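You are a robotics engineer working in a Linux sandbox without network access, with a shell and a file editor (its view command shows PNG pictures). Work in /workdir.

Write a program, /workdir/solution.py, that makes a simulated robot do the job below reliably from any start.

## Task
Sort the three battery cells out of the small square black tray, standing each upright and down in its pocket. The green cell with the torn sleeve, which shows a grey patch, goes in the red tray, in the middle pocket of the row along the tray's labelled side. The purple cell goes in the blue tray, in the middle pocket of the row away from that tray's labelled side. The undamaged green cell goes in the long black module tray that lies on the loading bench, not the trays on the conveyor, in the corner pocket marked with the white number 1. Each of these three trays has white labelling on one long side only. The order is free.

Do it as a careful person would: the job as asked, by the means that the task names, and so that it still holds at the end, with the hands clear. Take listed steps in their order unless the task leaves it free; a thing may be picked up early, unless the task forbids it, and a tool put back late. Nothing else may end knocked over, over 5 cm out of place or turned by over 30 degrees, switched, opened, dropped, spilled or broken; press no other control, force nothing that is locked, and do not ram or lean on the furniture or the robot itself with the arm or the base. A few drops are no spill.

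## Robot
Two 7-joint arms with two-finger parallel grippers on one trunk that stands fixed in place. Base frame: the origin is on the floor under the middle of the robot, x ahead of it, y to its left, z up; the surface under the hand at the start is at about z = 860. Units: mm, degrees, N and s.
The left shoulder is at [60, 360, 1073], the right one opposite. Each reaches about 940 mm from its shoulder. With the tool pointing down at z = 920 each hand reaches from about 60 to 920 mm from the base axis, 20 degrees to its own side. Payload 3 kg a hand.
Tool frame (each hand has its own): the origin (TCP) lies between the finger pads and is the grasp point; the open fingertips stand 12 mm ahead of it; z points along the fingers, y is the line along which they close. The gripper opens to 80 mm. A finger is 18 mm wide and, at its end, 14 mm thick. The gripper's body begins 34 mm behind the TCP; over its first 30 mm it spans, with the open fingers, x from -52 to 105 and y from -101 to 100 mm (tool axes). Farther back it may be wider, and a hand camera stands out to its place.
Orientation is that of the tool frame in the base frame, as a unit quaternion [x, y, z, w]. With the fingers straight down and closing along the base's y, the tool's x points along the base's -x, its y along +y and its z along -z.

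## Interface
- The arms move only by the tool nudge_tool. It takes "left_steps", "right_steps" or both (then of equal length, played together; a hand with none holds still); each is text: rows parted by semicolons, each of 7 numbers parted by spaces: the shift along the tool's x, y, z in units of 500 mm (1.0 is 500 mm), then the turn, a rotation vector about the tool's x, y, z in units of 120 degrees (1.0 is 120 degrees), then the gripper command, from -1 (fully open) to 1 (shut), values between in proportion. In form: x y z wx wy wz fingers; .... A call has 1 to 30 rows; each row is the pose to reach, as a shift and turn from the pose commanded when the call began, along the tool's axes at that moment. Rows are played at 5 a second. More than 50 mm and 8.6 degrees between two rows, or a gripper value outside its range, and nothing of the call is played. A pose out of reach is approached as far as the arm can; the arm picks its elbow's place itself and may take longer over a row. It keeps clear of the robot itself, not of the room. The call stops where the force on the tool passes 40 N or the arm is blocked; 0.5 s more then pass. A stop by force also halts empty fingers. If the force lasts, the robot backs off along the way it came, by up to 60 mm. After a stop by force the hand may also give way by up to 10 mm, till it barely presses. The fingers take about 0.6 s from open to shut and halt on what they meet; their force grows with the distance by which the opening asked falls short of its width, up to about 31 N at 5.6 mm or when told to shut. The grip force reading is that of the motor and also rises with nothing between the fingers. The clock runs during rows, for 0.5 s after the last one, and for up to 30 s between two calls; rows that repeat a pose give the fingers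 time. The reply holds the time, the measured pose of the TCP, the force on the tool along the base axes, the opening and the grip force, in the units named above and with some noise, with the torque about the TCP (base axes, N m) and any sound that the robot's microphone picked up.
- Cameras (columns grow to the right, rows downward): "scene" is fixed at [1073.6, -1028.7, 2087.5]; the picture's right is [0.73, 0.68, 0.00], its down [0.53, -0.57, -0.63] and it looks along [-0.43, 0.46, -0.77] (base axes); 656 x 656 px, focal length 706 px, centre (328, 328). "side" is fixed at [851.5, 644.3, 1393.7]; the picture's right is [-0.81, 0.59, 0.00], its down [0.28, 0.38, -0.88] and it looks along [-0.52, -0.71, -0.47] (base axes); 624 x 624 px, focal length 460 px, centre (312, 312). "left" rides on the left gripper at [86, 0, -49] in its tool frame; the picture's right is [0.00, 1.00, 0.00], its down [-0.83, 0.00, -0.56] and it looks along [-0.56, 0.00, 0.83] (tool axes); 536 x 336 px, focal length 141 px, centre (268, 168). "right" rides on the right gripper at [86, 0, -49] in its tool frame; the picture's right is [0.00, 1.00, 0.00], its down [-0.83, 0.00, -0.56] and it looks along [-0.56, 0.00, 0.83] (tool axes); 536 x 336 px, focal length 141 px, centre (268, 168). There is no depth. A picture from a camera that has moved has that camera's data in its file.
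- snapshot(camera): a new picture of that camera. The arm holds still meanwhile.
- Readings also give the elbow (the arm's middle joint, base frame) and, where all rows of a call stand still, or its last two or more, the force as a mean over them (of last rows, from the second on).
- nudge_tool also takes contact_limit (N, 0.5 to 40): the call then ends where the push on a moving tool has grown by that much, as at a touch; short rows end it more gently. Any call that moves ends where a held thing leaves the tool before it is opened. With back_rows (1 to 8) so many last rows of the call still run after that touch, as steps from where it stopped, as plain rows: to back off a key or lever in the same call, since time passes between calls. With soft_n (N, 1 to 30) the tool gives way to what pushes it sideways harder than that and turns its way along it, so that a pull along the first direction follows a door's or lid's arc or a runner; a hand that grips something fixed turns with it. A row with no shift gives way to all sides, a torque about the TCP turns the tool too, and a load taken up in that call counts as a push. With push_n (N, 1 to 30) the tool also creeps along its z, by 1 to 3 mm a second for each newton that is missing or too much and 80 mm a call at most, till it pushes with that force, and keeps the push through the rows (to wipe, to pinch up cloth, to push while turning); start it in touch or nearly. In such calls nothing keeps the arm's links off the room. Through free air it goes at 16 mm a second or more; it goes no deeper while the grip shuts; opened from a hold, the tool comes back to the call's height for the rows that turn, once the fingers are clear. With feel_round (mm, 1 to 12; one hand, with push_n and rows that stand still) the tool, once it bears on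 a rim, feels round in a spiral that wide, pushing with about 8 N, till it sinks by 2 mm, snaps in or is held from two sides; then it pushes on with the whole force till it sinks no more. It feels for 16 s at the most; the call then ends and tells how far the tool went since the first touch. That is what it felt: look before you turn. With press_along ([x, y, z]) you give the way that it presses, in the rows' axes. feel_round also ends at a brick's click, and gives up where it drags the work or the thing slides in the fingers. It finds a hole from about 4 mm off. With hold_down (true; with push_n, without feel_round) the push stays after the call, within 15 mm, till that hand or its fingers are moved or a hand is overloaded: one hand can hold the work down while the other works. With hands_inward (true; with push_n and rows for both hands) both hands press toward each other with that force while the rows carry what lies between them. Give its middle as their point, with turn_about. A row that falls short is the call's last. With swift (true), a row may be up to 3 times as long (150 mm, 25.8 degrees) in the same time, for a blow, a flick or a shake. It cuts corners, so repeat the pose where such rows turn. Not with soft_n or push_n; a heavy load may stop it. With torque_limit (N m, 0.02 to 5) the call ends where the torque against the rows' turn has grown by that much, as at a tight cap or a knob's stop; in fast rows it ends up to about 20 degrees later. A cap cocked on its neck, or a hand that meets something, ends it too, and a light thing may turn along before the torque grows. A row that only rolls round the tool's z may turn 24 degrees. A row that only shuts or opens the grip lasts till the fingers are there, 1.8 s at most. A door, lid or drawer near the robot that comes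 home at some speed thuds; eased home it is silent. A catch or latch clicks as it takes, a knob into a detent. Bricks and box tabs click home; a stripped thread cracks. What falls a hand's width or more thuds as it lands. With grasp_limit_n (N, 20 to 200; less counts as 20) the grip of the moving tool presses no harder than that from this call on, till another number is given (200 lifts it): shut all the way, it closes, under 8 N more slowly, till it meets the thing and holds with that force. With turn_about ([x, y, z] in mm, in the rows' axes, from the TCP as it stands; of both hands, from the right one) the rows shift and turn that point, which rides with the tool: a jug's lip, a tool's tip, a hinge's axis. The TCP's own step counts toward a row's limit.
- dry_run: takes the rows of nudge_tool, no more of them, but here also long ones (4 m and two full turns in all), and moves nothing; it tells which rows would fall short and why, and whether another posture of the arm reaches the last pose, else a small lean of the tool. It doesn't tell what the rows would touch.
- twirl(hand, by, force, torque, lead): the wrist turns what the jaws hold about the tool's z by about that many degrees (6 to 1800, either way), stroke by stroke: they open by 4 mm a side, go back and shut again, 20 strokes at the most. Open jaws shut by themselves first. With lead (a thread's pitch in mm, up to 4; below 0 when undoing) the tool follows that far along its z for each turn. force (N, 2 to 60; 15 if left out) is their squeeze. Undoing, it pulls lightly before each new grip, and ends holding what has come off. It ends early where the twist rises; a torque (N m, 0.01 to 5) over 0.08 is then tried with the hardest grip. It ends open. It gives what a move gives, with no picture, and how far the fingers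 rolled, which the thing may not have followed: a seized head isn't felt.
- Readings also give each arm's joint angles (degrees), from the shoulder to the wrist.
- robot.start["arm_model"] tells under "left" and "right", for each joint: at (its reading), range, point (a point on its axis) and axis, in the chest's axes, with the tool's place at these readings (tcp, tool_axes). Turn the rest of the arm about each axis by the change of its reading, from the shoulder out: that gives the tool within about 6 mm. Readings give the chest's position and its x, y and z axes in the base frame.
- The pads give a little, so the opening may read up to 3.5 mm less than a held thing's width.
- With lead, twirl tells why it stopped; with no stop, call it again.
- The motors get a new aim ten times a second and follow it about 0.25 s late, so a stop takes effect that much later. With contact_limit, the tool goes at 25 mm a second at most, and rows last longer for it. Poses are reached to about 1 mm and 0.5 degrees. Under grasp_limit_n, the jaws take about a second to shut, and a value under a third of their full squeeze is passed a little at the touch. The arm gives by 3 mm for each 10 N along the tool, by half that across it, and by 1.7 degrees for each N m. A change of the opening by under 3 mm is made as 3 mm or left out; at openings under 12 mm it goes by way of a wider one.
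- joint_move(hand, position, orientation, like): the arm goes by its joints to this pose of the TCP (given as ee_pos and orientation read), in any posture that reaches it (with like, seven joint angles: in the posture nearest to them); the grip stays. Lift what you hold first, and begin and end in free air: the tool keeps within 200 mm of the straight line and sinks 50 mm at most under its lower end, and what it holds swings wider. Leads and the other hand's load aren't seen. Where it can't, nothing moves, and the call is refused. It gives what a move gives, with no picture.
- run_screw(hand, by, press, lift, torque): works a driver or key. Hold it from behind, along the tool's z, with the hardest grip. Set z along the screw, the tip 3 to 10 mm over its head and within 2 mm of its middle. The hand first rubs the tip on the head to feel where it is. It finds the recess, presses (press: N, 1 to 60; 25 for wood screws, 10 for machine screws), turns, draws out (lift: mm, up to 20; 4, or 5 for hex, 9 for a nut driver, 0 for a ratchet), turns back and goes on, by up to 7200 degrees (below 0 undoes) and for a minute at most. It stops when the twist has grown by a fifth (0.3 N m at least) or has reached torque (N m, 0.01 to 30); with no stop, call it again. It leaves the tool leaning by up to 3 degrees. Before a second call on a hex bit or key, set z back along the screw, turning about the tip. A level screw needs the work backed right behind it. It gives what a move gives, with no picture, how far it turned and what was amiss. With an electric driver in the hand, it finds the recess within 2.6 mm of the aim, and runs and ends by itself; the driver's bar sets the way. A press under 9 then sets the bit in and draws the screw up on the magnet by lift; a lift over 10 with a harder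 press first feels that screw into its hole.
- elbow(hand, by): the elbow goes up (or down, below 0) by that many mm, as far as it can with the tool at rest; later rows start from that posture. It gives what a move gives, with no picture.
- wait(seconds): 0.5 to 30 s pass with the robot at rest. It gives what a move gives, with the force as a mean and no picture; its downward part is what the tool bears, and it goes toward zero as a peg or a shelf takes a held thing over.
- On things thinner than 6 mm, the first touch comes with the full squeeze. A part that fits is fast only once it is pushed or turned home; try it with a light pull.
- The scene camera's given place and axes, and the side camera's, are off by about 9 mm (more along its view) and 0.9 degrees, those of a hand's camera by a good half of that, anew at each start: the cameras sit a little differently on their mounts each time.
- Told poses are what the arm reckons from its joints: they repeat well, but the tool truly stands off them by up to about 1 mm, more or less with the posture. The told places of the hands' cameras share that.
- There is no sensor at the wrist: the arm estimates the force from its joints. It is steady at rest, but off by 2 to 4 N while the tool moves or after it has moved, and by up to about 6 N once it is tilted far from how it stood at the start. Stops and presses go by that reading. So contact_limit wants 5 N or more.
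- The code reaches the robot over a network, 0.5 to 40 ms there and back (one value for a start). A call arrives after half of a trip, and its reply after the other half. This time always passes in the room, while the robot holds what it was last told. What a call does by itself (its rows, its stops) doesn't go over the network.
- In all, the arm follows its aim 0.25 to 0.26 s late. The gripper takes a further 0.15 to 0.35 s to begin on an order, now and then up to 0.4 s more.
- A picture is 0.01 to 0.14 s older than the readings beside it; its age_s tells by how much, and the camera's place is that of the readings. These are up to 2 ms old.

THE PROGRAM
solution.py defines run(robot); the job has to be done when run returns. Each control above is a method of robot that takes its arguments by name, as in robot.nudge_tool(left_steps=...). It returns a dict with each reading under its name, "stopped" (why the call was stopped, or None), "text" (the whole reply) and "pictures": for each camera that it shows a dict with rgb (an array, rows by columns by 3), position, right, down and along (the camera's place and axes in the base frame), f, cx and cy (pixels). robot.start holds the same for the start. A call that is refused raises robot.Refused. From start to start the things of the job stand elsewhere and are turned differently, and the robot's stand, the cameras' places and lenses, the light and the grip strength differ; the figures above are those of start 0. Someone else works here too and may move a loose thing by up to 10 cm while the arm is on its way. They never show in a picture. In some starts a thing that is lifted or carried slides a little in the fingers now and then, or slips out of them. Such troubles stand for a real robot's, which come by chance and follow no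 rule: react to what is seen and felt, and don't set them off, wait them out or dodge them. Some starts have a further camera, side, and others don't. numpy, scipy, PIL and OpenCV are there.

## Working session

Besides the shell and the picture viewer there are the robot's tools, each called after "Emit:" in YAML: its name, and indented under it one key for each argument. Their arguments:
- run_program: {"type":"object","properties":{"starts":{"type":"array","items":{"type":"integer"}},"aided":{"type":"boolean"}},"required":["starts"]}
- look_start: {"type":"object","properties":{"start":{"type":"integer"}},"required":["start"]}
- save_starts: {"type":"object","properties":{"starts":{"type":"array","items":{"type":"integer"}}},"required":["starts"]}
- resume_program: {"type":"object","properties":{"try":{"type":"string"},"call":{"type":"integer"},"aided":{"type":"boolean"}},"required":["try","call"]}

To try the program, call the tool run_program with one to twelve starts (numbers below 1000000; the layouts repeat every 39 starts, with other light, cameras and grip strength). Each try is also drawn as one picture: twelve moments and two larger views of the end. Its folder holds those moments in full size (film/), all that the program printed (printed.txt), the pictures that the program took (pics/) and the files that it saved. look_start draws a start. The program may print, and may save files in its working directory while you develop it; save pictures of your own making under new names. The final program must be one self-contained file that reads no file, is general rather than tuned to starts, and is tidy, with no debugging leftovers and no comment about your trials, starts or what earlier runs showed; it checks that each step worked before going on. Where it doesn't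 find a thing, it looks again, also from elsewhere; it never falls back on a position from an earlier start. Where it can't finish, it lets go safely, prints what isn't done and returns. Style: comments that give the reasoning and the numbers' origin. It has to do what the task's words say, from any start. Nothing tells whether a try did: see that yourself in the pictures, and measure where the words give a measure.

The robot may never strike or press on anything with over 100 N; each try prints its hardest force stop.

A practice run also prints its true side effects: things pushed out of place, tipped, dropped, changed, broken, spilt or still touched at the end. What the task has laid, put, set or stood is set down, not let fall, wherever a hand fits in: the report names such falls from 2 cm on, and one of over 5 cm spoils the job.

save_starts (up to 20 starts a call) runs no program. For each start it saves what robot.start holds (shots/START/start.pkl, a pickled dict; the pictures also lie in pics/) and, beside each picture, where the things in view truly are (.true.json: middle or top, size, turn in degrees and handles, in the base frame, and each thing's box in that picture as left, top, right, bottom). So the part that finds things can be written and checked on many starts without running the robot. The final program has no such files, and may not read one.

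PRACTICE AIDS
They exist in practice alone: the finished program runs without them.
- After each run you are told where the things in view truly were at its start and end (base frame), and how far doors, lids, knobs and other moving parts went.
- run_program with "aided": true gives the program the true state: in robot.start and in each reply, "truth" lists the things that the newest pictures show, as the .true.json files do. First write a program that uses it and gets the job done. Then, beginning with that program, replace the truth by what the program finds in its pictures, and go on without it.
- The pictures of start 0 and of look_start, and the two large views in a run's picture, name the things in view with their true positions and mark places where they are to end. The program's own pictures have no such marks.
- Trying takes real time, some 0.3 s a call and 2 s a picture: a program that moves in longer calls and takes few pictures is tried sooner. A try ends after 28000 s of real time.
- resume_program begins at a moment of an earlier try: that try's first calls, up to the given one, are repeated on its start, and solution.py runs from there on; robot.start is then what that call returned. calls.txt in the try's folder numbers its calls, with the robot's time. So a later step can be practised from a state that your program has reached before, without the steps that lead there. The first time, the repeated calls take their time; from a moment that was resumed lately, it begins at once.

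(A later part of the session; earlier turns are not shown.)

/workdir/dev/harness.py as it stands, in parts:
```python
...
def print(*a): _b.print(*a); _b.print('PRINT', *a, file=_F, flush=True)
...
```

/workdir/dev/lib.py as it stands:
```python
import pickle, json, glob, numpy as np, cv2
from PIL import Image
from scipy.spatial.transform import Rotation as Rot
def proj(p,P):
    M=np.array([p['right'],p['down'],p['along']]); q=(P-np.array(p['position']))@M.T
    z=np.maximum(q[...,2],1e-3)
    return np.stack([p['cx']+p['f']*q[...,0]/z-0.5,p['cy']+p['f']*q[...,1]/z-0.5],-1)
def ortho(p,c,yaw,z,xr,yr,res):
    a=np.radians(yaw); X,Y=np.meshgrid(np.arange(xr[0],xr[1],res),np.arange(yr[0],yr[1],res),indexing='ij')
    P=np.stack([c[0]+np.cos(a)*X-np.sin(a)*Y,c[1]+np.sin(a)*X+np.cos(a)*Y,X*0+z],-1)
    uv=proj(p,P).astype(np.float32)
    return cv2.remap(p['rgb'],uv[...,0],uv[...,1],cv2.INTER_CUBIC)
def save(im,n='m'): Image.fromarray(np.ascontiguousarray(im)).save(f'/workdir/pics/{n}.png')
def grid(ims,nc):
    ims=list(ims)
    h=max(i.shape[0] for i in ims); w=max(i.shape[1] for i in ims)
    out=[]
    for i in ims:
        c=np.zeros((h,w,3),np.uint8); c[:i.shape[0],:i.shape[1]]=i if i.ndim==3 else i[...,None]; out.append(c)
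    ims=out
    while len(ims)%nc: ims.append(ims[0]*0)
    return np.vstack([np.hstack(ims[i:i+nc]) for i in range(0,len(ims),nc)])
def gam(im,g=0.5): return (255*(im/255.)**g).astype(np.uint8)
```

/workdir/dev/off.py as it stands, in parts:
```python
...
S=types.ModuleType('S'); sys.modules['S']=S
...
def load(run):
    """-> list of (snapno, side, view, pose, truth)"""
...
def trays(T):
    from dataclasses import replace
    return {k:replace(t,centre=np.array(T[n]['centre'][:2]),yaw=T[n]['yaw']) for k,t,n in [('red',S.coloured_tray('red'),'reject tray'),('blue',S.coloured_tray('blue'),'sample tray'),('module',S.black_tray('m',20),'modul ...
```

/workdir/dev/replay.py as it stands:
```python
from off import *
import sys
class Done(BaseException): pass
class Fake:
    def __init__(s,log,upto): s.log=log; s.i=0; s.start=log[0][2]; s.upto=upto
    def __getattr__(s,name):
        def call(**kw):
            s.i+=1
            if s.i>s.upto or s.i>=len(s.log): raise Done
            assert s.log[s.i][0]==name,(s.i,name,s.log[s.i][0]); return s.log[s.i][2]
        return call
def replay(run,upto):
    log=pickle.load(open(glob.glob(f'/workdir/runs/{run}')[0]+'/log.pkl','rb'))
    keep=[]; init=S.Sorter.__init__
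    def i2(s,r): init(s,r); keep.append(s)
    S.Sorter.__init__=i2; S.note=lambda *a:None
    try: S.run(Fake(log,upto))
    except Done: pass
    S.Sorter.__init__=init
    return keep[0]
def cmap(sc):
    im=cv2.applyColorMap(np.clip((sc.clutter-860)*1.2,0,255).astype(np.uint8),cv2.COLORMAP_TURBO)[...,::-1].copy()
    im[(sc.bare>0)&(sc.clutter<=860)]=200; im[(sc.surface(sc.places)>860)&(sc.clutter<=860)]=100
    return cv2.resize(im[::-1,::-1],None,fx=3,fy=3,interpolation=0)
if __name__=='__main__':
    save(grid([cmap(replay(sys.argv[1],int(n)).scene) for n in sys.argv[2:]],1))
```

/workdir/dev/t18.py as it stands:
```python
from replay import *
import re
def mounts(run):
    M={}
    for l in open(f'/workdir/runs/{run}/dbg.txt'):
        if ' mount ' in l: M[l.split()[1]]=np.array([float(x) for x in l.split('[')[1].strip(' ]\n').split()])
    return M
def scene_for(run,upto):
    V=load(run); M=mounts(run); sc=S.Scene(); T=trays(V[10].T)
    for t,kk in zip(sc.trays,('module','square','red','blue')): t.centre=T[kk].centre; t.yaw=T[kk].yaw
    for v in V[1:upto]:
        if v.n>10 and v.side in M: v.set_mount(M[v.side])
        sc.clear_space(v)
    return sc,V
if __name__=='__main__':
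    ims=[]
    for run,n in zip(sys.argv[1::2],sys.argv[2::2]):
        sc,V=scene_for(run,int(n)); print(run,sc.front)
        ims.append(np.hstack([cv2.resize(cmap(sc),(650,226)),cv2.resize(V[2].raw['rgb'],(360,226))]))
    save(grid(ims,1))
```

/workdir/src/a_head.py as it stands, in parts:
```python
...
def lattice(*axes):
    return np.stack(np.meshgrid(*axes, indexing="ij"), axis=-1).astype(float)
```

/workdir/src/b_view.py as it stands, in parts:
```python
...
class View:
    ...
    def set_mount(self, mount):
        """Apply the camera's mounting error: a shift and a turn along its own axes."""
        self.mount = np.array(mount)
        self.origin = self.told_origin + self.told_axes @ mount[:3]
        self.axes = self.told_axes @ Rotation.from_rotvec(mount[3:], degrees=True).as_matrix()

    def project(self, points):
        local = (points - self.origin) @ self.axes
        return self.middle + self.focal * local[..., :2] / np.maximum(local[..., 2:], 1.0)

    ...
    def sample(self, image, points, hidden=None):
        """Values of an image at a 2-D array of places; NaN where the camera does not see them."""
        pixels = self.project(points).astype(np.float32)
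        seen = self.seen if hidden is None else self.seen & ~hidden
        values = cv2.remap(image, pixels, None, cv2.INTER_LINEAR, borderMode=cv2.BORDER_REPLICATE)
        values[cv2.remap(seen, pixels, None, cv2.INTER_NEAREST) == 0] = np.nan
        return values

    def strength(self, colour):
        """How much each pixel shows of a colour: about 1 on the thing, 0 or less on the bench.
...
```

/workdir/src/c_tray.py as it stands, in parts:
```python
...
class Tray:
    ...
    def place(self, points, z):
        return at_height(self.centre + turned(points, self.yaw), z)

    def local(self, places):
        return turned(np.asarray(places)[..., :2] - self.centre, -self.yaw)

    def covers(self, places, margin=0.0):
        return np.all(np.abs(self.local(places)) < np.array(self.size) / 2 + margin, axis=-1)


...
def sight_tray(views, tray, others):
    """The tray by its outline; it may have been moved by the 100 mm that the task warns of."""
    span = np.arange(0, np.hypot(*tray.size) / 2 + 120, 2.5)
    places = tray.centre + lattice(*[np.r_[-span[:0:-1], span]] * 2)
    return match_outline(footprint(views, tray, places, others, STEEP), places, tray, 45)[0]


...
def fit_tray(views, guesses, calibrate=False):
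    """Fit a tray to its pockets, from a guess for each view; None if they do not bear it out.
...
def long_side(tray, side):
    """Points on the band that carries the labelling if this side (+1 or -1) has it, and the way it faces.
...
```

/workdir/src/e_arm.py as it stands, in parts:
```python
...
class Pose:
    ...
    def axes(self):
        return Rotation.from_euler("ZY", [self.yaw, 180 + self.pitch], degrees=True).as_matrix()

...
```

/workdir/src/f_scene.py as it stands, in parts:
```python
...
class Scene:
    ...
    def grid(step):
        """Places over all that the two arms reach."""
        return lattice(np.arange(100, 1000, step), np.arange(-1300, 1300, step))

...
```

Emit:
run_program:
  starts: [7,9,11,12]
  aided: true

```text
start 7: the program ran to its end; ended at 563 s after 511 calls; force stops 0; side effects: none; picture: runs/013_start7/film.png
truly, at the start (base frame, mm): torn battery cell middle [434.0, 300.0, 898.0], turned -179.0 degrees; reject tray middle front pocket top [390.0, 599.0, 864.0], turned 51.0 degrees; purple battery cell middle [578.0, 299.0, 898.0], turned 178.0 degrees; sample tray middle back pocket top [669.0, 438.0, 864.0], turned -136.0 degrees; green battery cell middle [423.0, 176.0, 898.0], turned 180.0 degrees; module tray front left corner pocket top [570.0, -576.0, 866.0], turned 4.0 degrees; reject tray middle [378.0, 585.0, 873.0], turned 51.0 degrees; sample tray middle [656.0, 426.0, 873.0], turned -136.0 degrees; spare tray middle [500.0, 238.0, 870.0], turned 180.0 degrees; tester power switch middle [774.0, 651.0, 912.0], turned to 0.0 degrees (shut 0.0, open 90.0); tester contact lid middle [867.0, 555.0, 1004.0], turned to 100.0 degrees (shut 0.0, open 100.0)
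truly, at the end (base frame, mm): torn battery cell middle [388.0, 599.0, 896.0], turned 160.0 degrees; reject tray middle front pocket top [388.0, 598.0, 864.0], turned 51.0 degrees; purple battery cell middle [668.0, 438.0, 896.0], turned -65.0 degrees; sample tray middle back pocket top [669.0, 438.0, 864.0], turned -136.0 degrees; green battery cell middle [570.0, -577.0, 898.0], turned -179.0 degrees; module tray front left corner pocket top [570.0, -576.0, 866.0], turned 4.0 degrees; reject tray middle [377.0, 584.0, 873.0], turned 51.0 degrees; module tray middle [486.0, -347.0, 870.0], turned 4.0 degrees
truly, parts that move: tester power switch turns from 0 (shut) to 90 (open) degrees: 0 at the start, 0 to 0 on the way, 0 at the end; tester contact lid turns from 0 (shut) to 100 (open) degrees: 100 at the start, 100 to 100 on the way, 100 at the end; charger start button slides from 0 (shut) to 4 (open) mm: -0 at the start, -0 to -0 on the way, -0 at the end; charger mode switch turns from -60 (shut) to 60 (open) degrees: 0 at the start, 0 to 0 on the way, 0 at the end; charger lid turns from 0 (shut) to 100 (open) degrees: 100 at the start, 100 to 100 on the way, 100 at the end; kitchen scale tare button slides from 0 (shut) to 2 (open) mm: -0 at the start, -0 to -0 on the way, -0 at the end; scan button slides from 0 (shut) to 4 (open) mm: -0 at the start, -0 to -0 on the way, -0 at the end
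torn green cell: the cell has left the fingers; looking again
The torn green cell stands in its pocket of the red tray.
purple cell: the cell has left the fingers; looking again
purple cell: the cell has left the fingers; looking again
The purple cell stands in its pocket of the blue tray.
undamaged green cell: the cell has left the fingers; looking again
The undamaged green cell stands in its pocket of the module tray.

start 9: the program ran to its end; ended at 570 s after 499 calls; force stops 0; side effects: none; picture: runs/013_start9/film.png
truly, at the start (base frame, mm): torn battery cell middle [411.0, -38.0, 898.0], turned -179.0 degrees; reject tray middle front pocket top [399.0, 207.0, 864.0], turned 109.0 degrees; purple battery cell middle [556.0, -38.0, 898.0], turned 178.0 degrees; sample tray middle back pocket top [628.0, 291.0, 864.0], turned 143.0 degrees; green battery cell middle [401.0, -162.0, 898.0], turned 180.0 degrees; module tray front left corner pocket top [485.0, -733.0, 866.0], turned -14.0 degrees; module tray middle [478.0, -489.0, 870.0], turned -14.0 degrees; reject tray middle [405.0, 190.0, 873.0], turned 109.0 degrees; spare tray middle [478.0, -100.0, 870.0], turned 180.0 degrees; sample tray middle [614.0, 302.0, 873.0], turned 143.0 degrees
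truly, at the end (base frame, mm): torn battery cell middle [398.0, 207.0, 896.0], turned -48.0 degrees; reject tray middle front pocket top [398.0, 207.0, 864.0], turned 109.0 degrees; purple battery cell middle [628.0, 293.0, 896.0], turned -178.0 degrees; sample tray middle back pocket top [628.0, 292.0, 864.0], turned 143.0 degrees; green battery cell middle [484.0, -733.0, 898.0], turned -44.0 degrees; module tray front left corner pocket top [485.0, -733.0, 866.0], turned -14.0 degrees; module tray middle [478.0, -489.0, 870.0], turned -14.0 degrees
truly, parts that move: tester power switch turns from 0 (shut) to 90 (open) degrees: 0 at the start, 0 to 0 on the way, 0 at the end; tester contact lid turns from 0 (shut) to 100 (open) degrees: 100 at the start, 100 to 100 on the way, 100 at the end; charger start button slides from 0 (shut) to 4 (open) mm: -0 at the start, -0 to -0 on the way, -0 at the end; scan button slides from 0 (shut) to 4 (open) mm: -0 at the start, -0 to -0 on the way, -0 at the end; charger mode switch turns from -60 (shut) to 60 (open) degrees: 0 at the start, 0 to 0 on the way, 0 at the end; kitchen scale tare button slides from 0 (shut) to 2 (open) mm: -0 at the start, -0 to -0 on the way, -0 at the end
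torn green cell: the cell has left the fingers; looking again
The torn green cell stands in its pocket of the red tray.
purple cell: the cell has left the fingers; looking again
The purple cell stands in its pocket of the blue tray.
undamaged green cell: the cell has left the fingers; looking again
The undamaged green cell stands in its pocket of the module tray.

start 11: the program ran to its end; ended at 415 s after 367 calls; force stops 0; side effects: none; picture: runs/013_start11/film.png
truly, at the start (base frame, mm): torn battery cell middle [402.0, 12.0, 898.0], turned -179.0 degrees; reject tray middle front pocket top [490.0, 420.0, 864.0], turned 104.0 degrees; purple battery cell middle [546.0, 11.0, 898.0], turned 178.0 degrees; sample tray middle back pocket top [767.0, 86.0, 864.0], turned -116.0 degrees; green battery cell middle [391.0, -112.0, 898.0], turned 180.0 degrees; module tray front left corner pocket top [353.0, -801.0, 866.0], turned -4.0 degrees; kitchen scale tare button middle [709.0, -395.0, 879.0], slid to -0.0 (shut 0.0, open 2.0); tester contact lid middle [767.0, 355.0, 1004.0], turned to 100.0 degrees (shut 0.0, open 100.0); spare tray middle [468.0, -50.0, 870.0], turned 180.0 degrees; sample tray middle [759.0, 70.0, 873.0], turned -116.0 degrees; kitchen scale middle [795.0, -340.0, 869.0], turned -90.0 degrees; reject tray middle [494.0, 403.0, 873.0], turned 104.0 degrees; cell tester plug middle [917.0, 200.0, 955.0], turned -90.0 degrees; tester power switch middle [674.0, 451.0, 912.0], turned to 0.0 degrees (shut 0.0, open 90.0); cell tester cord middle [869.0, 241.0, 875.0]
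truly, at the end (base frame, mm): torn battery cell middle [488.0, 420.0, 896.0], turned 85.0 degrees; reject tray middle front pocket top [488.0, 420.0, 864.0], turned 104.0 degrees; purple battery cell middle [766.0, 86.0, 896.0], turned 96.0 degrees; sample tray middle back pocket top [767.0, 86.0, 864.0], turned -116.0 degrees; green battery cell middle [391.0, -112.0, 898.0], turned 180.0 degrees; module tray front left corner pocket top [353.0, -801.0, 866.0], turned -4.0 degrees; module tray middle [303.0, -562.0, 870.0], turned -4.0 degrees; reject tray middle [492.0, 403.0, 873.0], turned 104.0 degrees; tester power switch middle [674.0, 451.0, 912.0], turned to 0.0 degrees (shut 0.0, open 90.0)
truly, parts that move: kitchen scale tare button slides from 0 (shut) to 2 (open) mm: -0 at the start, -0 to -0 on the way, -0 at the end; tester contact lid turns from 0 (shut) to 100 (open) degrees: 100 at the start, 100 to 100 on the way, 100 at the end; tester power switch turns from 0 (shut) to 90 (open) degrees: 0 at the start, 0 to 0 on the way, 0 at the end
torn green cell: the cell has left the fingers; looking again
The torn green cell stands in its pocket of the red tray.
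purple cell: the cell has left the fingers; looking again
The purple cell stands in its pocket of the blue tray.
Not done: the undamaged green cell: there is no room or reach to look

start 12: the program ran to its end; ended at 574 s after 484 calls; force stops 0; side effects: none; picture: runs/013_start12/film.png
truly, at the start (base frame, mm): torn battery cell middle [383.0, 78.0, 898.0], turned -179.0 degrees; reject tray middle front pocket top [359.0, 211.0, 864.0], turned 10.0 degrees; purple battery cell middle [528.0, 78.0, 898.0], turned 178.0 degrees; sample tray middle back pocket top [604.0, 419.0, 864.0], turned 100.0 degrees; green battery cell middle [373.0, -46.0, 898.0], turned 180.0 degrees; module tray front left corner pocket top [323.0, -193.0, 866.0], turned -155.0 degrees; tester contact pin middle [806.0, 355.0, 1026.0], slid to -0.0 (shut 0.0, open 4.0); sample tray middle [601.0, 437.0, 873.0], turned 100.0 degrees; spare tray middle [450.0, 16.0, 870.0], turned 180.0 degrees; tester contact lid middle [817.0, 355.0, 1004.0], turned to 100.0 degrees (shut 0.0, open 100.0); tester power switch middle [724.0, 451.0, 912.0], turned to 0.0 degrees (shut 0.0, open 90.0); module tray middle [481.0, -379.0, 870.0], turned -155.0 degrees; reject tray middle [341.0, 208.0, 873.0], turned 10.0 degrees
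truly, at the end (base frame, mm): torn battery cell middle [359.0, 212.0, 896.0], turned -46.0 degrees; reject tray middle front pocket top [359.0, 212.0, 864.0], turned 10.0 degrees; purple battery cell middle [604.0, 419.0, 896.0], turned -106.0 degrees; sample tray middle back pocket top [604.0, 419.0, 864.0], turned 100.0 degrees; green battery cell middle [323.0, -193.0, 898.0], turned 145.0 degrees; module tray front left corner pocket top [323.0, -193.0, 866.0], turned -156.0 degrees; module tray middle [481.0, -379.0, 870.0], turned -156.0 degrees; sample tray middle [601.0, 437.0, 873.0], turned 100.0 degrees
truly, parts that move: tester contact pin slides from 0 (shut) to 4 (open) mm: -0 at the start, -0 to -0 on the way, -0 at the end; tester contact lid turns from 0 (shut) to 100 (open) degrees: 100 at the start, 100 to 100 on the way, 100 at the end; tester power switch turns from 0 (shut) to 90 (open) degrees: 0 at the start, 0 to 0 on the way, 0 at the end
torn green cell: the cell has left the fingers; looking again
The torn green cell stands in its pocket of the red tray.
purple cell: the cell has left the fingers; looking again
purple cell: the cell has moved; looking again
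The purple cell stands in its pocket of the blue tray.
undamaged green cell: the cell has left the fingers; looking again
The undamaged green cell stands in its pocket of the module tray.
```

```bash
cd /workdir && python3 dev/rounds.py '013_*' | cut -c1-130
```

```text
== 013_start11
l94 g(0,L,0,0) end(t,414,84,869,90) DROP !SLIP 
l143 g(386,L,-67,0) end(t,437,189,869,90) put(25,-180,0)
l180 g(210,L,0,-20) end(t,436,188,892,0) put(1,0,70)
l210 g(0,L,0,0) end(t,488,420,896,0) touch20  !DONE
l282 g(0,L,0,0) end(p,562,117,869,90) DROP !SLIP 
l331 g(387,L,-75,0) end(p,508,188,869,90) put(23,-180,0)
l366 g(210,L,0,-20) end(p,485,188,892,0) put(0,0,70)
l394 g(0,L,0,0) end(p,766,86,896,0) touch-0  !DONEthere is no room or reach to look
== 013_start12
l94 g(0,L,0,0) end(t,389,120,883,117) DROP !SLIP 
l143 g(391,L,-49,-10) end(t,555,262,869,90) put(21,0,15)
l186 g(210,L,0,-20) end(t,532,261,892,0) put(0,0,70)
l215 g(0,L,0,0) end(t,359,212,896,0) touch0  !DONE
l285 g(0,L,0,0) end(p,647,260,869,90) DROP !SLIP 
l333 g(236,L,-163,-20) !the cell has moved; looking again
l363 g(474,L,-201,-20) end(p,532,260,892,0) put(20,-30,70)
l426 g(0,L,0,0) end(p,604,419,896,0) touch0  !DONE
l492 g(0,R,0,0) end(g,374,-18,889,90) DROP !SLIP 
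l548 g(266,L,-62,-20) end(g,292,-77,892,0) put(37,0,70)
l579 g(0,R,0,0) end(g,323,-193,898,0) touch0  !DONE
== 013_start7
l94 g(0,L,0,0) end(t,419,404,892,0) DROP !SLIP 
l145 g(0,L,0,0) end(t,388,599,896,0) touch22  !DONE
l217 g(0,L,0,0) end(p,435,435,869,90) DROP !SLIP 
l285 g(385,L,50,0) end(p,484,450,869,90) put(12,0,0)
l401 g(380,L,0,0) end(p,460,449,869,90) put(35,-180,0)
l441 g(210,L,0,-20) end(p,461,450,869,90) put(17,0,70) !SLIP 
l475 g(210,L,0,-20) end(p,460,452,892,0) put(17,0,70)
l504 g(0,L,0,0) end(p,668,438,896,0) touch0  !DONE
l571 g(0,R,0,0) end(g,442,89,892,0) DROP !SLIP 
l615 g(0,R,0,0) end(g,570,-577,898,0) touch13  !DONE
== 013_start9
l94 g(0,L,0,0) end(t,425,45,869,90) DROP !SLIP 
l136 g(387,L,75,0) end(t,532,404,869,90) put(218,105,0)
l252 g(228,L,-77,-20) end(t,485,427,892,0) put(2,0,70)
l282 g(0,L,0,0) end(t,398,207,896,0) touch-0  !DONE
l352 g(0,L,0,0) end(p,551,75,869,90) DROP !SLIP 
l403 g(385,L,58,0) end(p,509,432,869,90) put(28,0,0)
l443 g(210,L,-1,-20) end(p,484,427,892,0) put(0,0,70)
l471 g(0,L,0,0) end(p,628,293,896,0) touch22  !DONE
l541 g(0,R,0,0) end(g,474,-409,889,91) DROP !SLIP 
l583 g(352,R,206,-20) end(g,388,44,892,0) put(109,59,70)
l616 g(0,R,0,0) end(g,484,-733,898,0) touch0  !DONE
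```

```bash
cd /workdir && tail -22 runs/013_start11/dbg.txt | cut -c1-200 | head -8; echo; sed -n '296,306p' runs/013_start7/dbg.txt | cut -c1-220;  sed -n '370,381p' runs/013_start7/dbg.txt | cut -c1-220; echo; sed -n '150,156p' runs/013_start9/dbg.txt | cut -c1-220; echo; sed -n '300,372p' runs/013_start12/dbg.txt | grep -vE "SNAP|option look|fit_tray" | cut -c1-190
```

```text
357 dry right hand would fall short: row 1, 2, 3, 4 (row 1: the arm would meet the robot's body; short by 81.0 mm and 28.0 degrees; no clear posture reaches the last po
    option look 60.8 right [ 216.78 -322.19 1045.  ] 45 0
358 dry right hand would fall short: row 1, 2, 3, 4 (row 1: the arm would meet the robot's body; short by 82.0 mm and 27.0 degrees; no clear posture reaches the last po
    option look 60.8 right [ 177.89 -331.55 1005.  ] 45 0
359 dry right hand would fall short: row 1, 2, 3, 4 (row 1: the arm would meet the robot's body; short by 78.0 mm and 28.0 degrees; no clear posture reaches the last po
    option look 62.0 right [ 255.67 -312.82 1090.  ] 45 0
360 dry right hand would fall short: row 1, 2, 3, 4 (row 1: the arm would meet the robot's body; short by 92.0 mm and 27.0 degrees; another posture of the arm reaches t
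    option look 70.8 right [ 177.89 -331.55 1045.  ] 45 0

    option put the cell down 35.6 left [459.27 451.83 876.2 ] -180 0
234 dry left hand would fall short: row 5, 6, 7 (row 5: joint 2, 7 at its end (1 is at the shoulder); short by 1.0 mm and 46.0 degrees; another posture of the arm reach
    option put the cell down 37.2 left [459.26 427.87 876.2 ] -180 0
235 dry left hand would fall short: row 5, 6, 7 (row 5: joint 2, 7 at its end (1 is at the shoulder); short by 1.0 mm and 46.0 degrees; another posture of the arm reach
    option put the cell down 41.4 left [459.34 451.65 876.2 ] -165 0
236 dry left hand would fall short: row 6, 7 (row 6: joint 2, 7 at its end (1 is at the shoulder); short by 1.0 mm and 23.0 degrees; another posture of the arm reaches 
    option put the cell down 43.0 left [459.32 427.69 876.2 ] -165 0
237 dry left hand would fall short: row 5, 6, 7 (row 5: joint 2, 7 at its end (1 is at the shoulder); short by 2.0 mm and 59.0 degrees; another posture of the arm reach
    option put the cell down 45.6 left [459.28 475.79 876.2 ] -180 0
238 dry left hand would fall short: row 5, 6, 7 (row 5: joint 2, 7 at its end (1 is at the shoulder); short by 1.0 mm and 46.0 degrees; another posture of the arm reach
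    option put the cell down 46.5 left [507.25 403.93 876.2 ] -180 0
    option put the cell down 66.8 left [483.28 379.77 876.2 ] -165 0
271 dry left hand would fall short: row 5, 6, 7 (row 5: joint 2, 7 at its end (1 is at the shoulder); short by 4.0 mm and 59.0 degrees; another posture of the arm reach
    option put the cell down 67.2 left [459.25 379.96 876.2 ] -180 0
272 dry left hand would fall short: row 5, 6, 7 (row 5: joint 2, 7 at its end (1 is at the shoulder); short by 3.0 mm and 46.0 degrees; another posture of the arm reach
    option put the cell down 67.4 left [387.28  20.21 876.2 ] -150 0
273 dry left hand would fall short: row 5, 6, 7, 8 (row 5: joint 2, 7 at its end (1 is at the shoulder); short by 20.0 mm and 96.0 degrees; another posture of the arm r
    option put the cell down 12.6 left [484.73 452.16 876.2 ] 0 0
275 L 8 t 261.9 [484.4, 451.9, 891.3] F [-0.2, -0.8, -1.5] w 17.1 25.5  
    TRUE purple battery cell [483.0, 452.0, 884.0] 103.0 90
276 L 22 t 265.2 [484.8, 451.8, 876.0] F [-0.9, -0.2, -0.6] w 17.1 25.6 ['contact_limit'] stopped in row 14 (left hand): the force on the tool changed by as much as was asked; the commanded pose now lies on the row's lin
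    TRUE purple battery cell [483.0, 452.0, 869.0] 102.0 90
277 L 2 t 266.5 [484.8, 451.7, 876.0] F [-0.9, -0.3, -0.7] w 44.1 0.0  

    option put the cell down 57.3 left [412.21  67.96 876.7 ] -150 0
115 dry left hand would fall short: row 5, 6, 7 (row 5: joint 2, 7 at its end (1 is at the shoulder); short by 1.0 mm and 78.0 degrees; another posture of the arm reach
    option put the cell down 62.4 left [388.21  67.96 876.7 ] -150 0
116 dry left hand would fall short: row 5, 6, 7 (row 5: joint 2, 7 at its end (1 is at the shoulder); short by 2.0 mm and 77.0 degrees; another posture of the arm reach
    option put the cell down 68.4 left [412.21  43.96 876.7 ] -150 0
117 dry left hand would fall short: row 5, 6, 7 (row 5: joint 2, 7 at its end (1 is at the shoulder); short by 3.0 mm and 78.0 degrees; another posture of the arm reach
    option put the cell down 69.4 left [388.21  43.95 876.7 ] -150 0

    TRUE purple battery cell [533.0, 172.0, 934.0] 178.0 0
    DROP [533.87 183.25 945.7 ]
232 L 4 t 280.5 [536.3, 217.7, 946.5] F [0.5, 1.4, -0.7] w 23.5 0.0  
    TRUE purple battery cell [584.0, 185.0, 869.0] 88.0 90
PRINT purple cell: the cell has left the fingers; looking again
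233 L 2 t 281.9 [536.2, 217.7, 946.5] F [0.4, 1.2, -0.8] w 43.7 0.1  
234 L 2 t 282.8 [536.6, 218.0, 975.0] F [1.0, 1.8, -1.0] w 43.7 0.1  
235 L 2 t 284.1 [536.5, 218.0, 975.0] F [0.9, 1.8, -0.7] w 79.7 0.1  
237 L 5 t 285.6 [535.8, 216.8, 1005.1] F [-0.6, 2.5, 0.5] w 79.7 0.1  
241 L 13 t 289.9 [536.8, 218.1, 1004.9] F [0.1, 0.8, 0.3] w 79.7 0.1  
    in pocket None
    cell fit [584.41 185.83 869.08] [ 1.   -0.03 -0.05] 0.19 -1.7
245 L 3 t 292.5 [584.0, 185.9, 1005.6] F [-1.1, 2.0, 0.5] w 79.7 0.1  
249 L 13 t 296.8 [583.7, 185.3, 1005.2] F [-0.2, 0.6, 0.5] w 79.7 0.1  
    in pocket None
    cell fit [584.65 185.43 868.31] [ 1.   -0.02 -0.03] 0.18 -1.9
253 L 9 t 300.5 [671.3, 102.9, 904.2] F [0.1, 2.3, 1.4] w 79.7 0.0  
    ring [0.42 0.41 0.42 0.42 0.44 0.48 0.47 0.51 0.63] 0.80385137
257 L 16 t 305.4 [552.7, 186.9, 905.4] F [1.0, 0.5, 0.3] w 79.7 0.1  
    TRUE purple battery cell [647.0, 260.0, 869.0] 58.0 90
    ring [1.06 1.05 1.03 1.03 1.03 1.03 1.03 1.02 1.02] 1.0101938
    option grasp the cell 236.8 left [606.18 185.16 876.15] -163 -20
261 L 22 t 311.6 [600.9, 167.0, 910.1] F [-1.2, 1.7, 0.6] w 79.7 0.1  
262 L 2 t 312.6 [605.9, 184.9, 909.9] F [0.2, 1.3, 0.0] w 79.7 0.1  
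    confirm False
PRINT purple cell: the cell has moved; looking again
266 L 18 t 317.8 [584.3, 186.4, 1005.6] F [-0.6, 2.2, 0.1] w 79.7 0.1  
270 L 13 t 322.1 [584.5, 185.7, 1004.9] F [-0.2, 2.3, -0.3] w 79.7 0.1  
    in pocket None
    cell fit [646.63 260.14 869.61] [-0.87  0.49  0.06] 0.21 -1.4
274 L 5 t 324.9 [646.1, 259.9, 1004.9] F [-0.3, 1.8, 0.2] w 79.7 0.0  
278 L 13 t 329.2 [607.2, 267.3, 1005.5] F [0.0, 0.9, 0.4] w 79.7 0.1  
    in pocket None
    cell fit [647.21 259.64 868.29] [-0.86  0.51  0.04] 0.23 -2.0
282 L 10 t 333.3 [529.9, 235.6, 904.9] F [-1.4, 2.7, 0.6] w 79.7 0.1  
    ring [0.71 0.71 0.7  0.62 0.89 0.94 0.74 0.48 0.55] 1.7627102
286 L 7 t 336.4 [680.5, 145.8, 905.2] F [0.1, 1.9, 0.9] w 79.7 0.1  
    ring [0.39 0.39 0.38 0.38 0.38 0.39 0.38 0.36 0.47] 0.9403039
    option grasp the cell 474.1 left [665.55 248.45 876.15] -201 -20
290 L 12 t 340.6 [666.2, 247.7, 910.3] F [0.6, 2.1, 0.8] w 79.7 0.1  
    confirm 1.1379786002407855e-14
293 L 2 t 342.9 [666.2, 248.1, 910.3] F [0.7, 2.2, 0.4] w 43.7 0.0  
294 L 6 t 344.7 [665.3, 248.1, 882.5] F [0.1, 2.7, 1.8] w 43.7 0.0 ['contact_limit'] 
295 L 4 t 346.0 [665.1, 249.2, 876.3] F [1.2, 1.7, 1.0] w 43.7 0.0 ['contact_limit'] 
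296 L 2 t 347.3 [665.1, 249.2, 876.3] F [1.4, 1.6, 1.2] w 17.3 29.7  
297 L 2 t 348.2 [665.3, 249.5, 890.6] F [-0.3, 1.6, -2.0] w 17.3 28.6  
    TRUE purple battery cell [647.0, 260.0, 883.0] 59.0 90
```

```bash
cd /workdir && grep -n -B8 -A3 "label module" runs/013_start11/dbg.txt | cut -c1-170; grep -h " label " runs/01[0-3]*/dbg.txt | awk '{print $2,$5,$6}' | sort | tr '\n' ';'; cd dev; cat > t19.py <<'E'
from t18 import *
run=sys.argv[1]; V=load(run); M=mounts(run); v=V[int(sys.argv[2])]; v.set_mount(M[v.side]); t=trays(v.T)['module']
im=cv2.resize(gam(v.raw['rgb'],.7),None,fx=2,fy=2,interpolation=cv2.INTER_CUBIC)
s=S.sight_tray([v],t,[trays(v.T)['square']]); print(t.centre,t.yaw,s.centre,s.yaw)
for tr,c in((t,(0,255,0)),(s,(255,0,0))):
  for sd in(1,-1):
    b,_=S.long_side(tr,sd)
    for q in v.project(b[[0,-1],::12].reshape(-1,3)): cv2.circle(im,tuple(np.round(q*2+.5).astype(int)),1,c,-1)
save(im)
E
n=$(grep -B3 "label module" ../runs/013_start11/dbg.txt | grep SNAP | head -1 | cut -d' ' -f3); python3 t19.py 013_start11 $n
```

```text
440-    in pocket (array([767.1 ,  85.47, 896.5 ]), 0.35, -1.0)
441-PRINT The purple cell stands in its pocket of the blue tray.
442-    option look 45.3 right [ 176.38 -542.11  961.  ] 53 0
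443-349 L 20 t 407.4 [388.4, 618.8, 1181.1] F [0.9, -0.2, -2.7] w 79.8 0.1  
444-350 dry right hand would fall short: row 3 (row 3: joint 2, 4 at its end (1 is at the shoulder); short by 32.0 mm and 0.0 degrees; no clear posture reaches the last p
445-    option look 46.3 right [ 157.01 -590.06  961.  ] 28 0
446-352 R 12 t 410.5 [157.5, -590.0, 960.5] F [-0.2, -0.8, -0.5] w 80.0 0.0  
447-354 SNAP 71 right
448:    label module tray -1 0.702 282
449-    option look 40.8 right [ 255.67 -312.82 1005.  ] 45 0
450-355 dry right hand would fall short: row 1, 2, 3, 4 (row 1: the arm would meet the robot's body; short by 85.0 mm and 28.0 degrees; no clear posture reaches the last 
451-    option look 50.8 right [ 255.67 -312.82 1045.  ] 45 0
blue 0.0 100;blue 0.0 100;blue 0.0 100;blue 0.0 100;blue 0.425 100;blue 0.482 100;blue 0.488 100;blue 0.501 100;blue 0.541 100;blue 0.552 100;blue 0.552 100;blue 0.57 100;module 0.0 212;module 0.0 224;module 0.0 225;module 0.0 231;module 0.0 233;module 0.002 232;module 0.019 214;module 0.125 228;module 0.302 223;module 0.366 221;module 0.401 223;module 0.702 282;red 0.0 100;red 0.0 100;red 0.0 100;red 0.0 100;red 0.0 100;red 0.0 100;red 0.0 100;red 0.469 100;red 0.469 100;red 0.494 100;red 0.498 100;red 0.512 100;[ 303. -562.] -4.0 [ 293.  -524.5] -7.5
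```

View /workdir/pics/m.png

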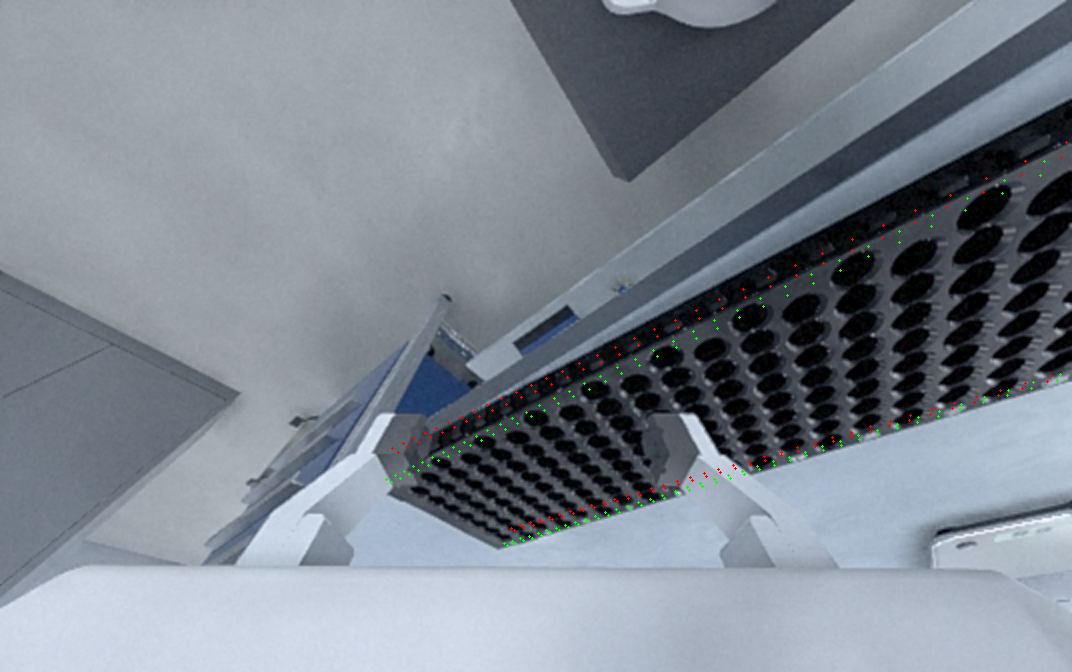

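```bash
cd /workdir/dev; cat > t20.py <<'E'
from t18 import *
S.note=lambda *a:None
ims=[]; keep=[]
for run in ['013_start7','013_start9','013_start12','012_start10','012_start14']:
    V=load(run); M=mounts(run); k=0
    for v in V[11:]:
        v.set_mount(M[v.side]); t=trays(v.T)['module']
        if t.covers(v.origin,140) and v.width>70 and v.origin[2]>1000:
            f=S.fit_tray([v],[t])
            if f is None: continue
            keep.append((run,v,f)); k+=1
            if k in(1,2):
                im=ortho(dict(v.raw,position=v.origin,right=v.axes[:,0],down=v.axes[:,1],along=v.axes[:,2]),f.centre,f.yaw,880,(-110,110),(-280,120),0.8)
                ims.append(gam(np.vstack([im[:60],im[-60:],im[:4]*0+[255,0,0]]).astype(np.uint8),.7))
            if k>7: break
save(grid(ims,2)); pickle.dump(keep,open('/tmp/mod.pkl','wb'))
E
python3 t20.py
```

```text
(no output)
```

View /workdir/pics/m.png

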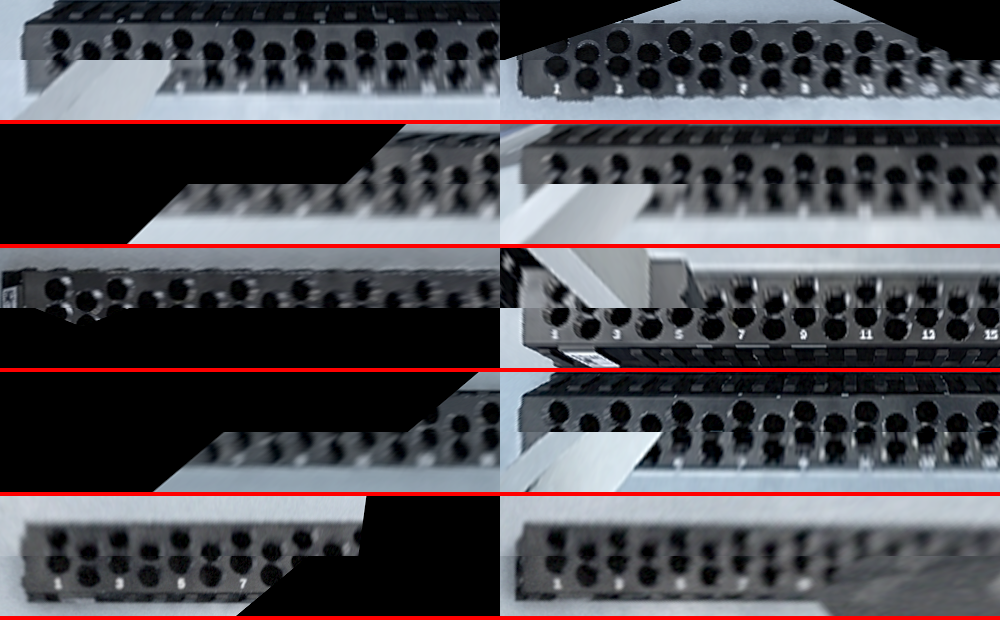

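```bash
cd /workdir/dev; cat > t21.py <<'E'
from off import *
K=pickle.load(open('/tmp/mod.pkl','rb'))
R={1:[],-1:[]}
for run,v,t in K:
    for side in(1,-1):
        spots=side*S.lattice([85],t.pockets[::16,1]).reshape(-1,1,2)
        patch=S.lattice(np.arange(-3,3.1),np.arange(-2,2.1)).reshape(-1,2)
        on,a,b=(v.sample(v.grey,t.place(spots+patch+[0,d],t.top),v.sleeves).mean(1) for d in(0,-12,12))
        sight=v.origin-t.place(spots[:,0],t.top); sh=v.focal*sight[:,2]/np.sum(sight**2,1)
        R[side]+=[(s,c,c2) for s,c,c2 in zip(sh,on-np.maximum(a,b),on-(a+b)/2) if np.isfinite(c)]
for side in R:
    A=np.array(R[side])
    for lo,hi in((.2,.3),(.3,.4),(.4,.5),(.5,.6),(.6,2)):
        m=(A[:,0]>lo)&(A[:,0]<=hi); print(side,lo,m.sum(),np.percentile(A[m,1],[0,10,50,90,100]),np.percentile(A[m,2],[0,10,50,90,100]))
E
python3 t21.py
```

```text
1 0.2 27 [0.31 0.4  0.55 0.71 0.91] [0.32 0.42 0.56 0.74 0.92]
1 0.3 17 [0.3  0.42 0.55 0.7  0.71] [0.33 0.43 0.57 0.71 0.72]
1 0.4 14 [0.27 0.39 0.65 0.88 0.95] [0.3  0.4  0.66 0.89 0.96]
1 0.5 16 [0.34 0.45 0.69 0.96 1.1 ] [0.35 0.46 0.7  0.96 1.12]
1 0.6 22 [0.41 0.47 0.59 0.78 0.93] [0.43 0.49 0.6  0.8  0.95]
-1 0.2 38 [-0.12 -0.09 -0.03  0.    0.04] [-0.11 -0.06 -0.02  0.01  0.04]
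-1 0.3 32 [-0.08 -0.08 -0.03  0.    0.05] [-0.04 -0.04 -0.01  0.02  0.05]
-1 0.4 23 [-0.08 -0.05 -0.03  0.01  0.02] [-0.04 -0.03 -0.01  0.02  0.03]
-1 0.5 19 [-0.13 -0.11 -0.08 -0.02 -0.01] [-0.09 -0.07 -0.05  0.03  0.04]
-1 0.6 10 [-0.09 -0.07 -0.03  0.02  0.05] [-0.08 -0.03 -0.    0.04  0.05]
```

```bash
cd /workdir/dev; cat tab2.py | head -30; python3 tab2.py 2>/dev/null | cut -c1-170 | head -45
```

```text
import pickle, json, glob, os, numpy as np
A={k:[] for k in('m','r','b','c')}
for s in range(39):
    T={}
    for f in glob.glob(f'shots/{s}/pics/*.true.json'):
        for t in json.load(open(f))['things']: T[t['name']]=t
    def loc(t,p):
        a=np.radians(t['yaw']); d=np.array(p[:2])-t['centre'][:2]; return [np.cos(a)*d[0]+np.sin(a)*d[1],-np.sin(a)*d[0]+np.cos(a)*d[1]]
    if 'module tray' in T: A['m'].append(loc(T['module tray'],T['module tray front left corner pocket']['top']))
    A['r'].append(loc(T['reject tray'],T['reject tray middle front pocket']['top']))
    A['b'].append(loc(T['sample tray'],T['sample tray middle back pocket']['top']))
    if 'spare tray' in T: A['c'].append(sum([loc(T['spare tray'],T[n+' battery cell']['centre']) for n in('torn','purple','green')],[]))
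    if 'tester contact lid' in T: o=np.array(T['tester contact lid']['centre'][:2])-[817,355]
    elif 'kitchen scale tare button' in T: o=np.array(T['kitchen scale tare button']['centre'][:2])-[759,-395]
    else: o=np.array([np.nan]*2)
    g=lambda n:(np.array(T[n].get('top',T[n].get('centre'))[:2]))
    L=np.array([60,360]);R=np.array([60,-360]); n=lambda v:int(np.linalg.norm(v))
    print(s,o,'red',g('reject tray middle front pocket')-o,'blue',g('sample tray middle back pocket')-o,'mod',g('module tray front left corner pocket')-o,'| reach',n(g('torn battery cell')-L),n(g('reject tray middle front pocket')-L),n(g('purple battery cell')-L),n(g('sample tray middle back pocket')-L),n(g('green battery cell')-R),n(g('module tray front left corner pocket')-R))
for k in A: print(k,np.mean(A[k],0),np.std(A[k],0))
```

```bash
cd /workdir; python3 dev/tab2.py | sed 's/\. / /g; s/\.\]/]/g; s/  */ /g; s/red.*mod/mod/' | paste - - ; cd dev; cat > t22.py <<'E'
from t18 import *
import re
S.note=lambda *a:None
for run in ['013_start7','013_start9','013_start11','013_start12','012_start10','012_start14']:
    V=load(run); M=mounts(run); o=[]
    for l in open(f'/workdir/runs/{run}/dbg.txt'):
        if 'SNAP' in l: n=int(l.split()[2])
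        if ' label ' in l and 'module' not in l:
            col,side=l.split()[1],float(l.split()[3]); v=V[n]; v.set_mount(M[v.side]); t=trays(v.T)[col]; s=S.sight_tray([v],t,[])
            side=np.sign(t.local(v.origin)[0]); b,_=S.long_side(s,side); c=v.sample(v.rgb,b).reshape(-1,3)
            o.append(f"{col}{side:+.0f} off {np.linalg.norm(s.centre-t.centre):.0f} w {np.mean(c.min(1)>np.maximum(.72*c.max(1),.4)):.2f} own {np.mean(v.sample(v.strength(col),b)>.3):.2f}")
    print(o)
E
python3 t22.py
```

```text
0 [0 0] mod [ 628 -875] | reach 501 314 604 502 378 766	1 [0 0] mod [ 412 -791] | reach 442 320 556 518 430 556
2 [nan nan] mod [nan nan] | reach 408 395 539 699 527 432	3 [-50 0] mod [ 413 -614] | reach 374 295 490 470 429 395
4 [nan nan] mod [nan nan] | reach 353 448 480 619 487 379	5 [ 50 -50] mod [ 439 -891] | reach 513 357 615 551 372 722
6 [ 0 50] mod [ 418 -290] | reach 396 263 503 363 388 377	7 [ 50 200] mod [ 520 -776] | reach 378 407 521 613 647 553
8 [ 0 -50] mod [ 386 -369] | reach 453 354 565 344 419 331	9 [nan nan] mod [nan nan] | reach 530 371 635 572 394 565
10 [ 0 100] mod [ 623 -687] | reach 450 470 576 710 504 607	11 [-50 0] mod [ 403 -801] | reach 487 434 598 758 413 529
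12 [0 0] mod [ 323 -193] | reach 428 334 546 547 443 311	13 [ 0 50] mod [ 501 -734] | reach 404 273 513 506 397 547
14 [nan nan] mod [nan nan] | reach 709 551 832 710 609 480	15 [50 0] mod [ 388 -227] | reach 461 376 585 768 487 400
16 [ 50 150] mod [ 258 -437] | reach 348 485 474 627 484 258	17 [100 50] mod [ 573 -437] | reach 547 433 673 802 538 613
18 [50 50] mod [ 394 -822] | reach 510 326 624 750 439 563	19 [ 0 100] mod [ 258 -307] | reach 442 401 568 676 497 250
20 [nan nan] mod [nan nan] | reach 473 371 594 486 474 370	21 [-50 100] mod [ 411 -397] | reach 310 261 413 309 389 307
22 [-50 100] mod [ 523 -190] | reach 344 328 467 620 467 493	23 [ 0 50] mod [ 595 -689] | reach 474 486 593 717 465 603
24 [nan nan] mod [nan nan] | reach 607 486 736 522 587 460	25 [0 0] mod [ 256 -352] | reach 451 294 564 542 419 196
26 [ 0 100] mod [ 468 -694] | reach 393 292 519 506 486 470	27 [-50 100] mod [ 671 -759] | reach 392 315 512 459 454 635
28 [-50 -50] mod [ 633 -774] | reach 503 314 603 698 358 699	29 [ 0 150] mod [ 403 -268] | reach 325 294 449 406 468 419
30 [-50 100] mod [ 467 -915] | reach 398 323 508 523 404 578	31 [ 0 150] mod [ 380 -931] | reach 403 320 526 596 473 528
32 [-50 50] mod [ 601 -873] | reach 426 438 531 493 375 674	33 [-50 50] mod [ 597 -765] | reach 360 435 480 387 446 602
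34 [-50 150] mod [ 422 -201] | reach 294 357 431 514 555 439	35 [ 50 300] mod [ 514 -938] | reach 382 595 524 494 626 575
36 [ 50 150] mod [ 603 -843] | reach 397 431 535 693 587 680	37 [50 50] mod [ 493 -700] | reach 428 402 541 548 420 563
38 [nan nan] mod [nan nan] | reach 347 323 473 536 483 322	m [ 66.82241878 -234.6645454 ] [1.17291177 0.4356113 ]
r [1.79354967e+01 1.49526906e-02] [0.30759907 0.30807818]	b [-17.98613366 0.05326649] [0.29833065 0.31538124]
c [ 66.42105263 -62 -77.97368421 -61.36842105 77.02631579	 62 ] [4.93727975e-01 7.10542736e-15 1.60072698e-01 4.82376389e-01
 1.60072698e-01 7.10542736e-15]	
['red-1 off 4 w 0.00 own 1.00', 'blue+1 off 2 w 0.43 own 0.50']
['red+1 off 42 w 0.50 own 0.63', 'blue+1 off 39 w 0.55 own 0.52']
['red+1 off 2 w 0.52 own 0.68', 'blue+1 off 2 w 0.61 own 0.45']
['red-1 off 2 w 0.00 own 1.00', 'blue-1 off 0 w 0.00 own 1.00']
['red+1 off 4 w 0.46 own 0.74', 'blue-1 off 2 w 0.00 own 1.00']
['red-1 off 4 w 0.00 own 1.00', 'blue+1 off 2 w 0.54 own 0.45']
```

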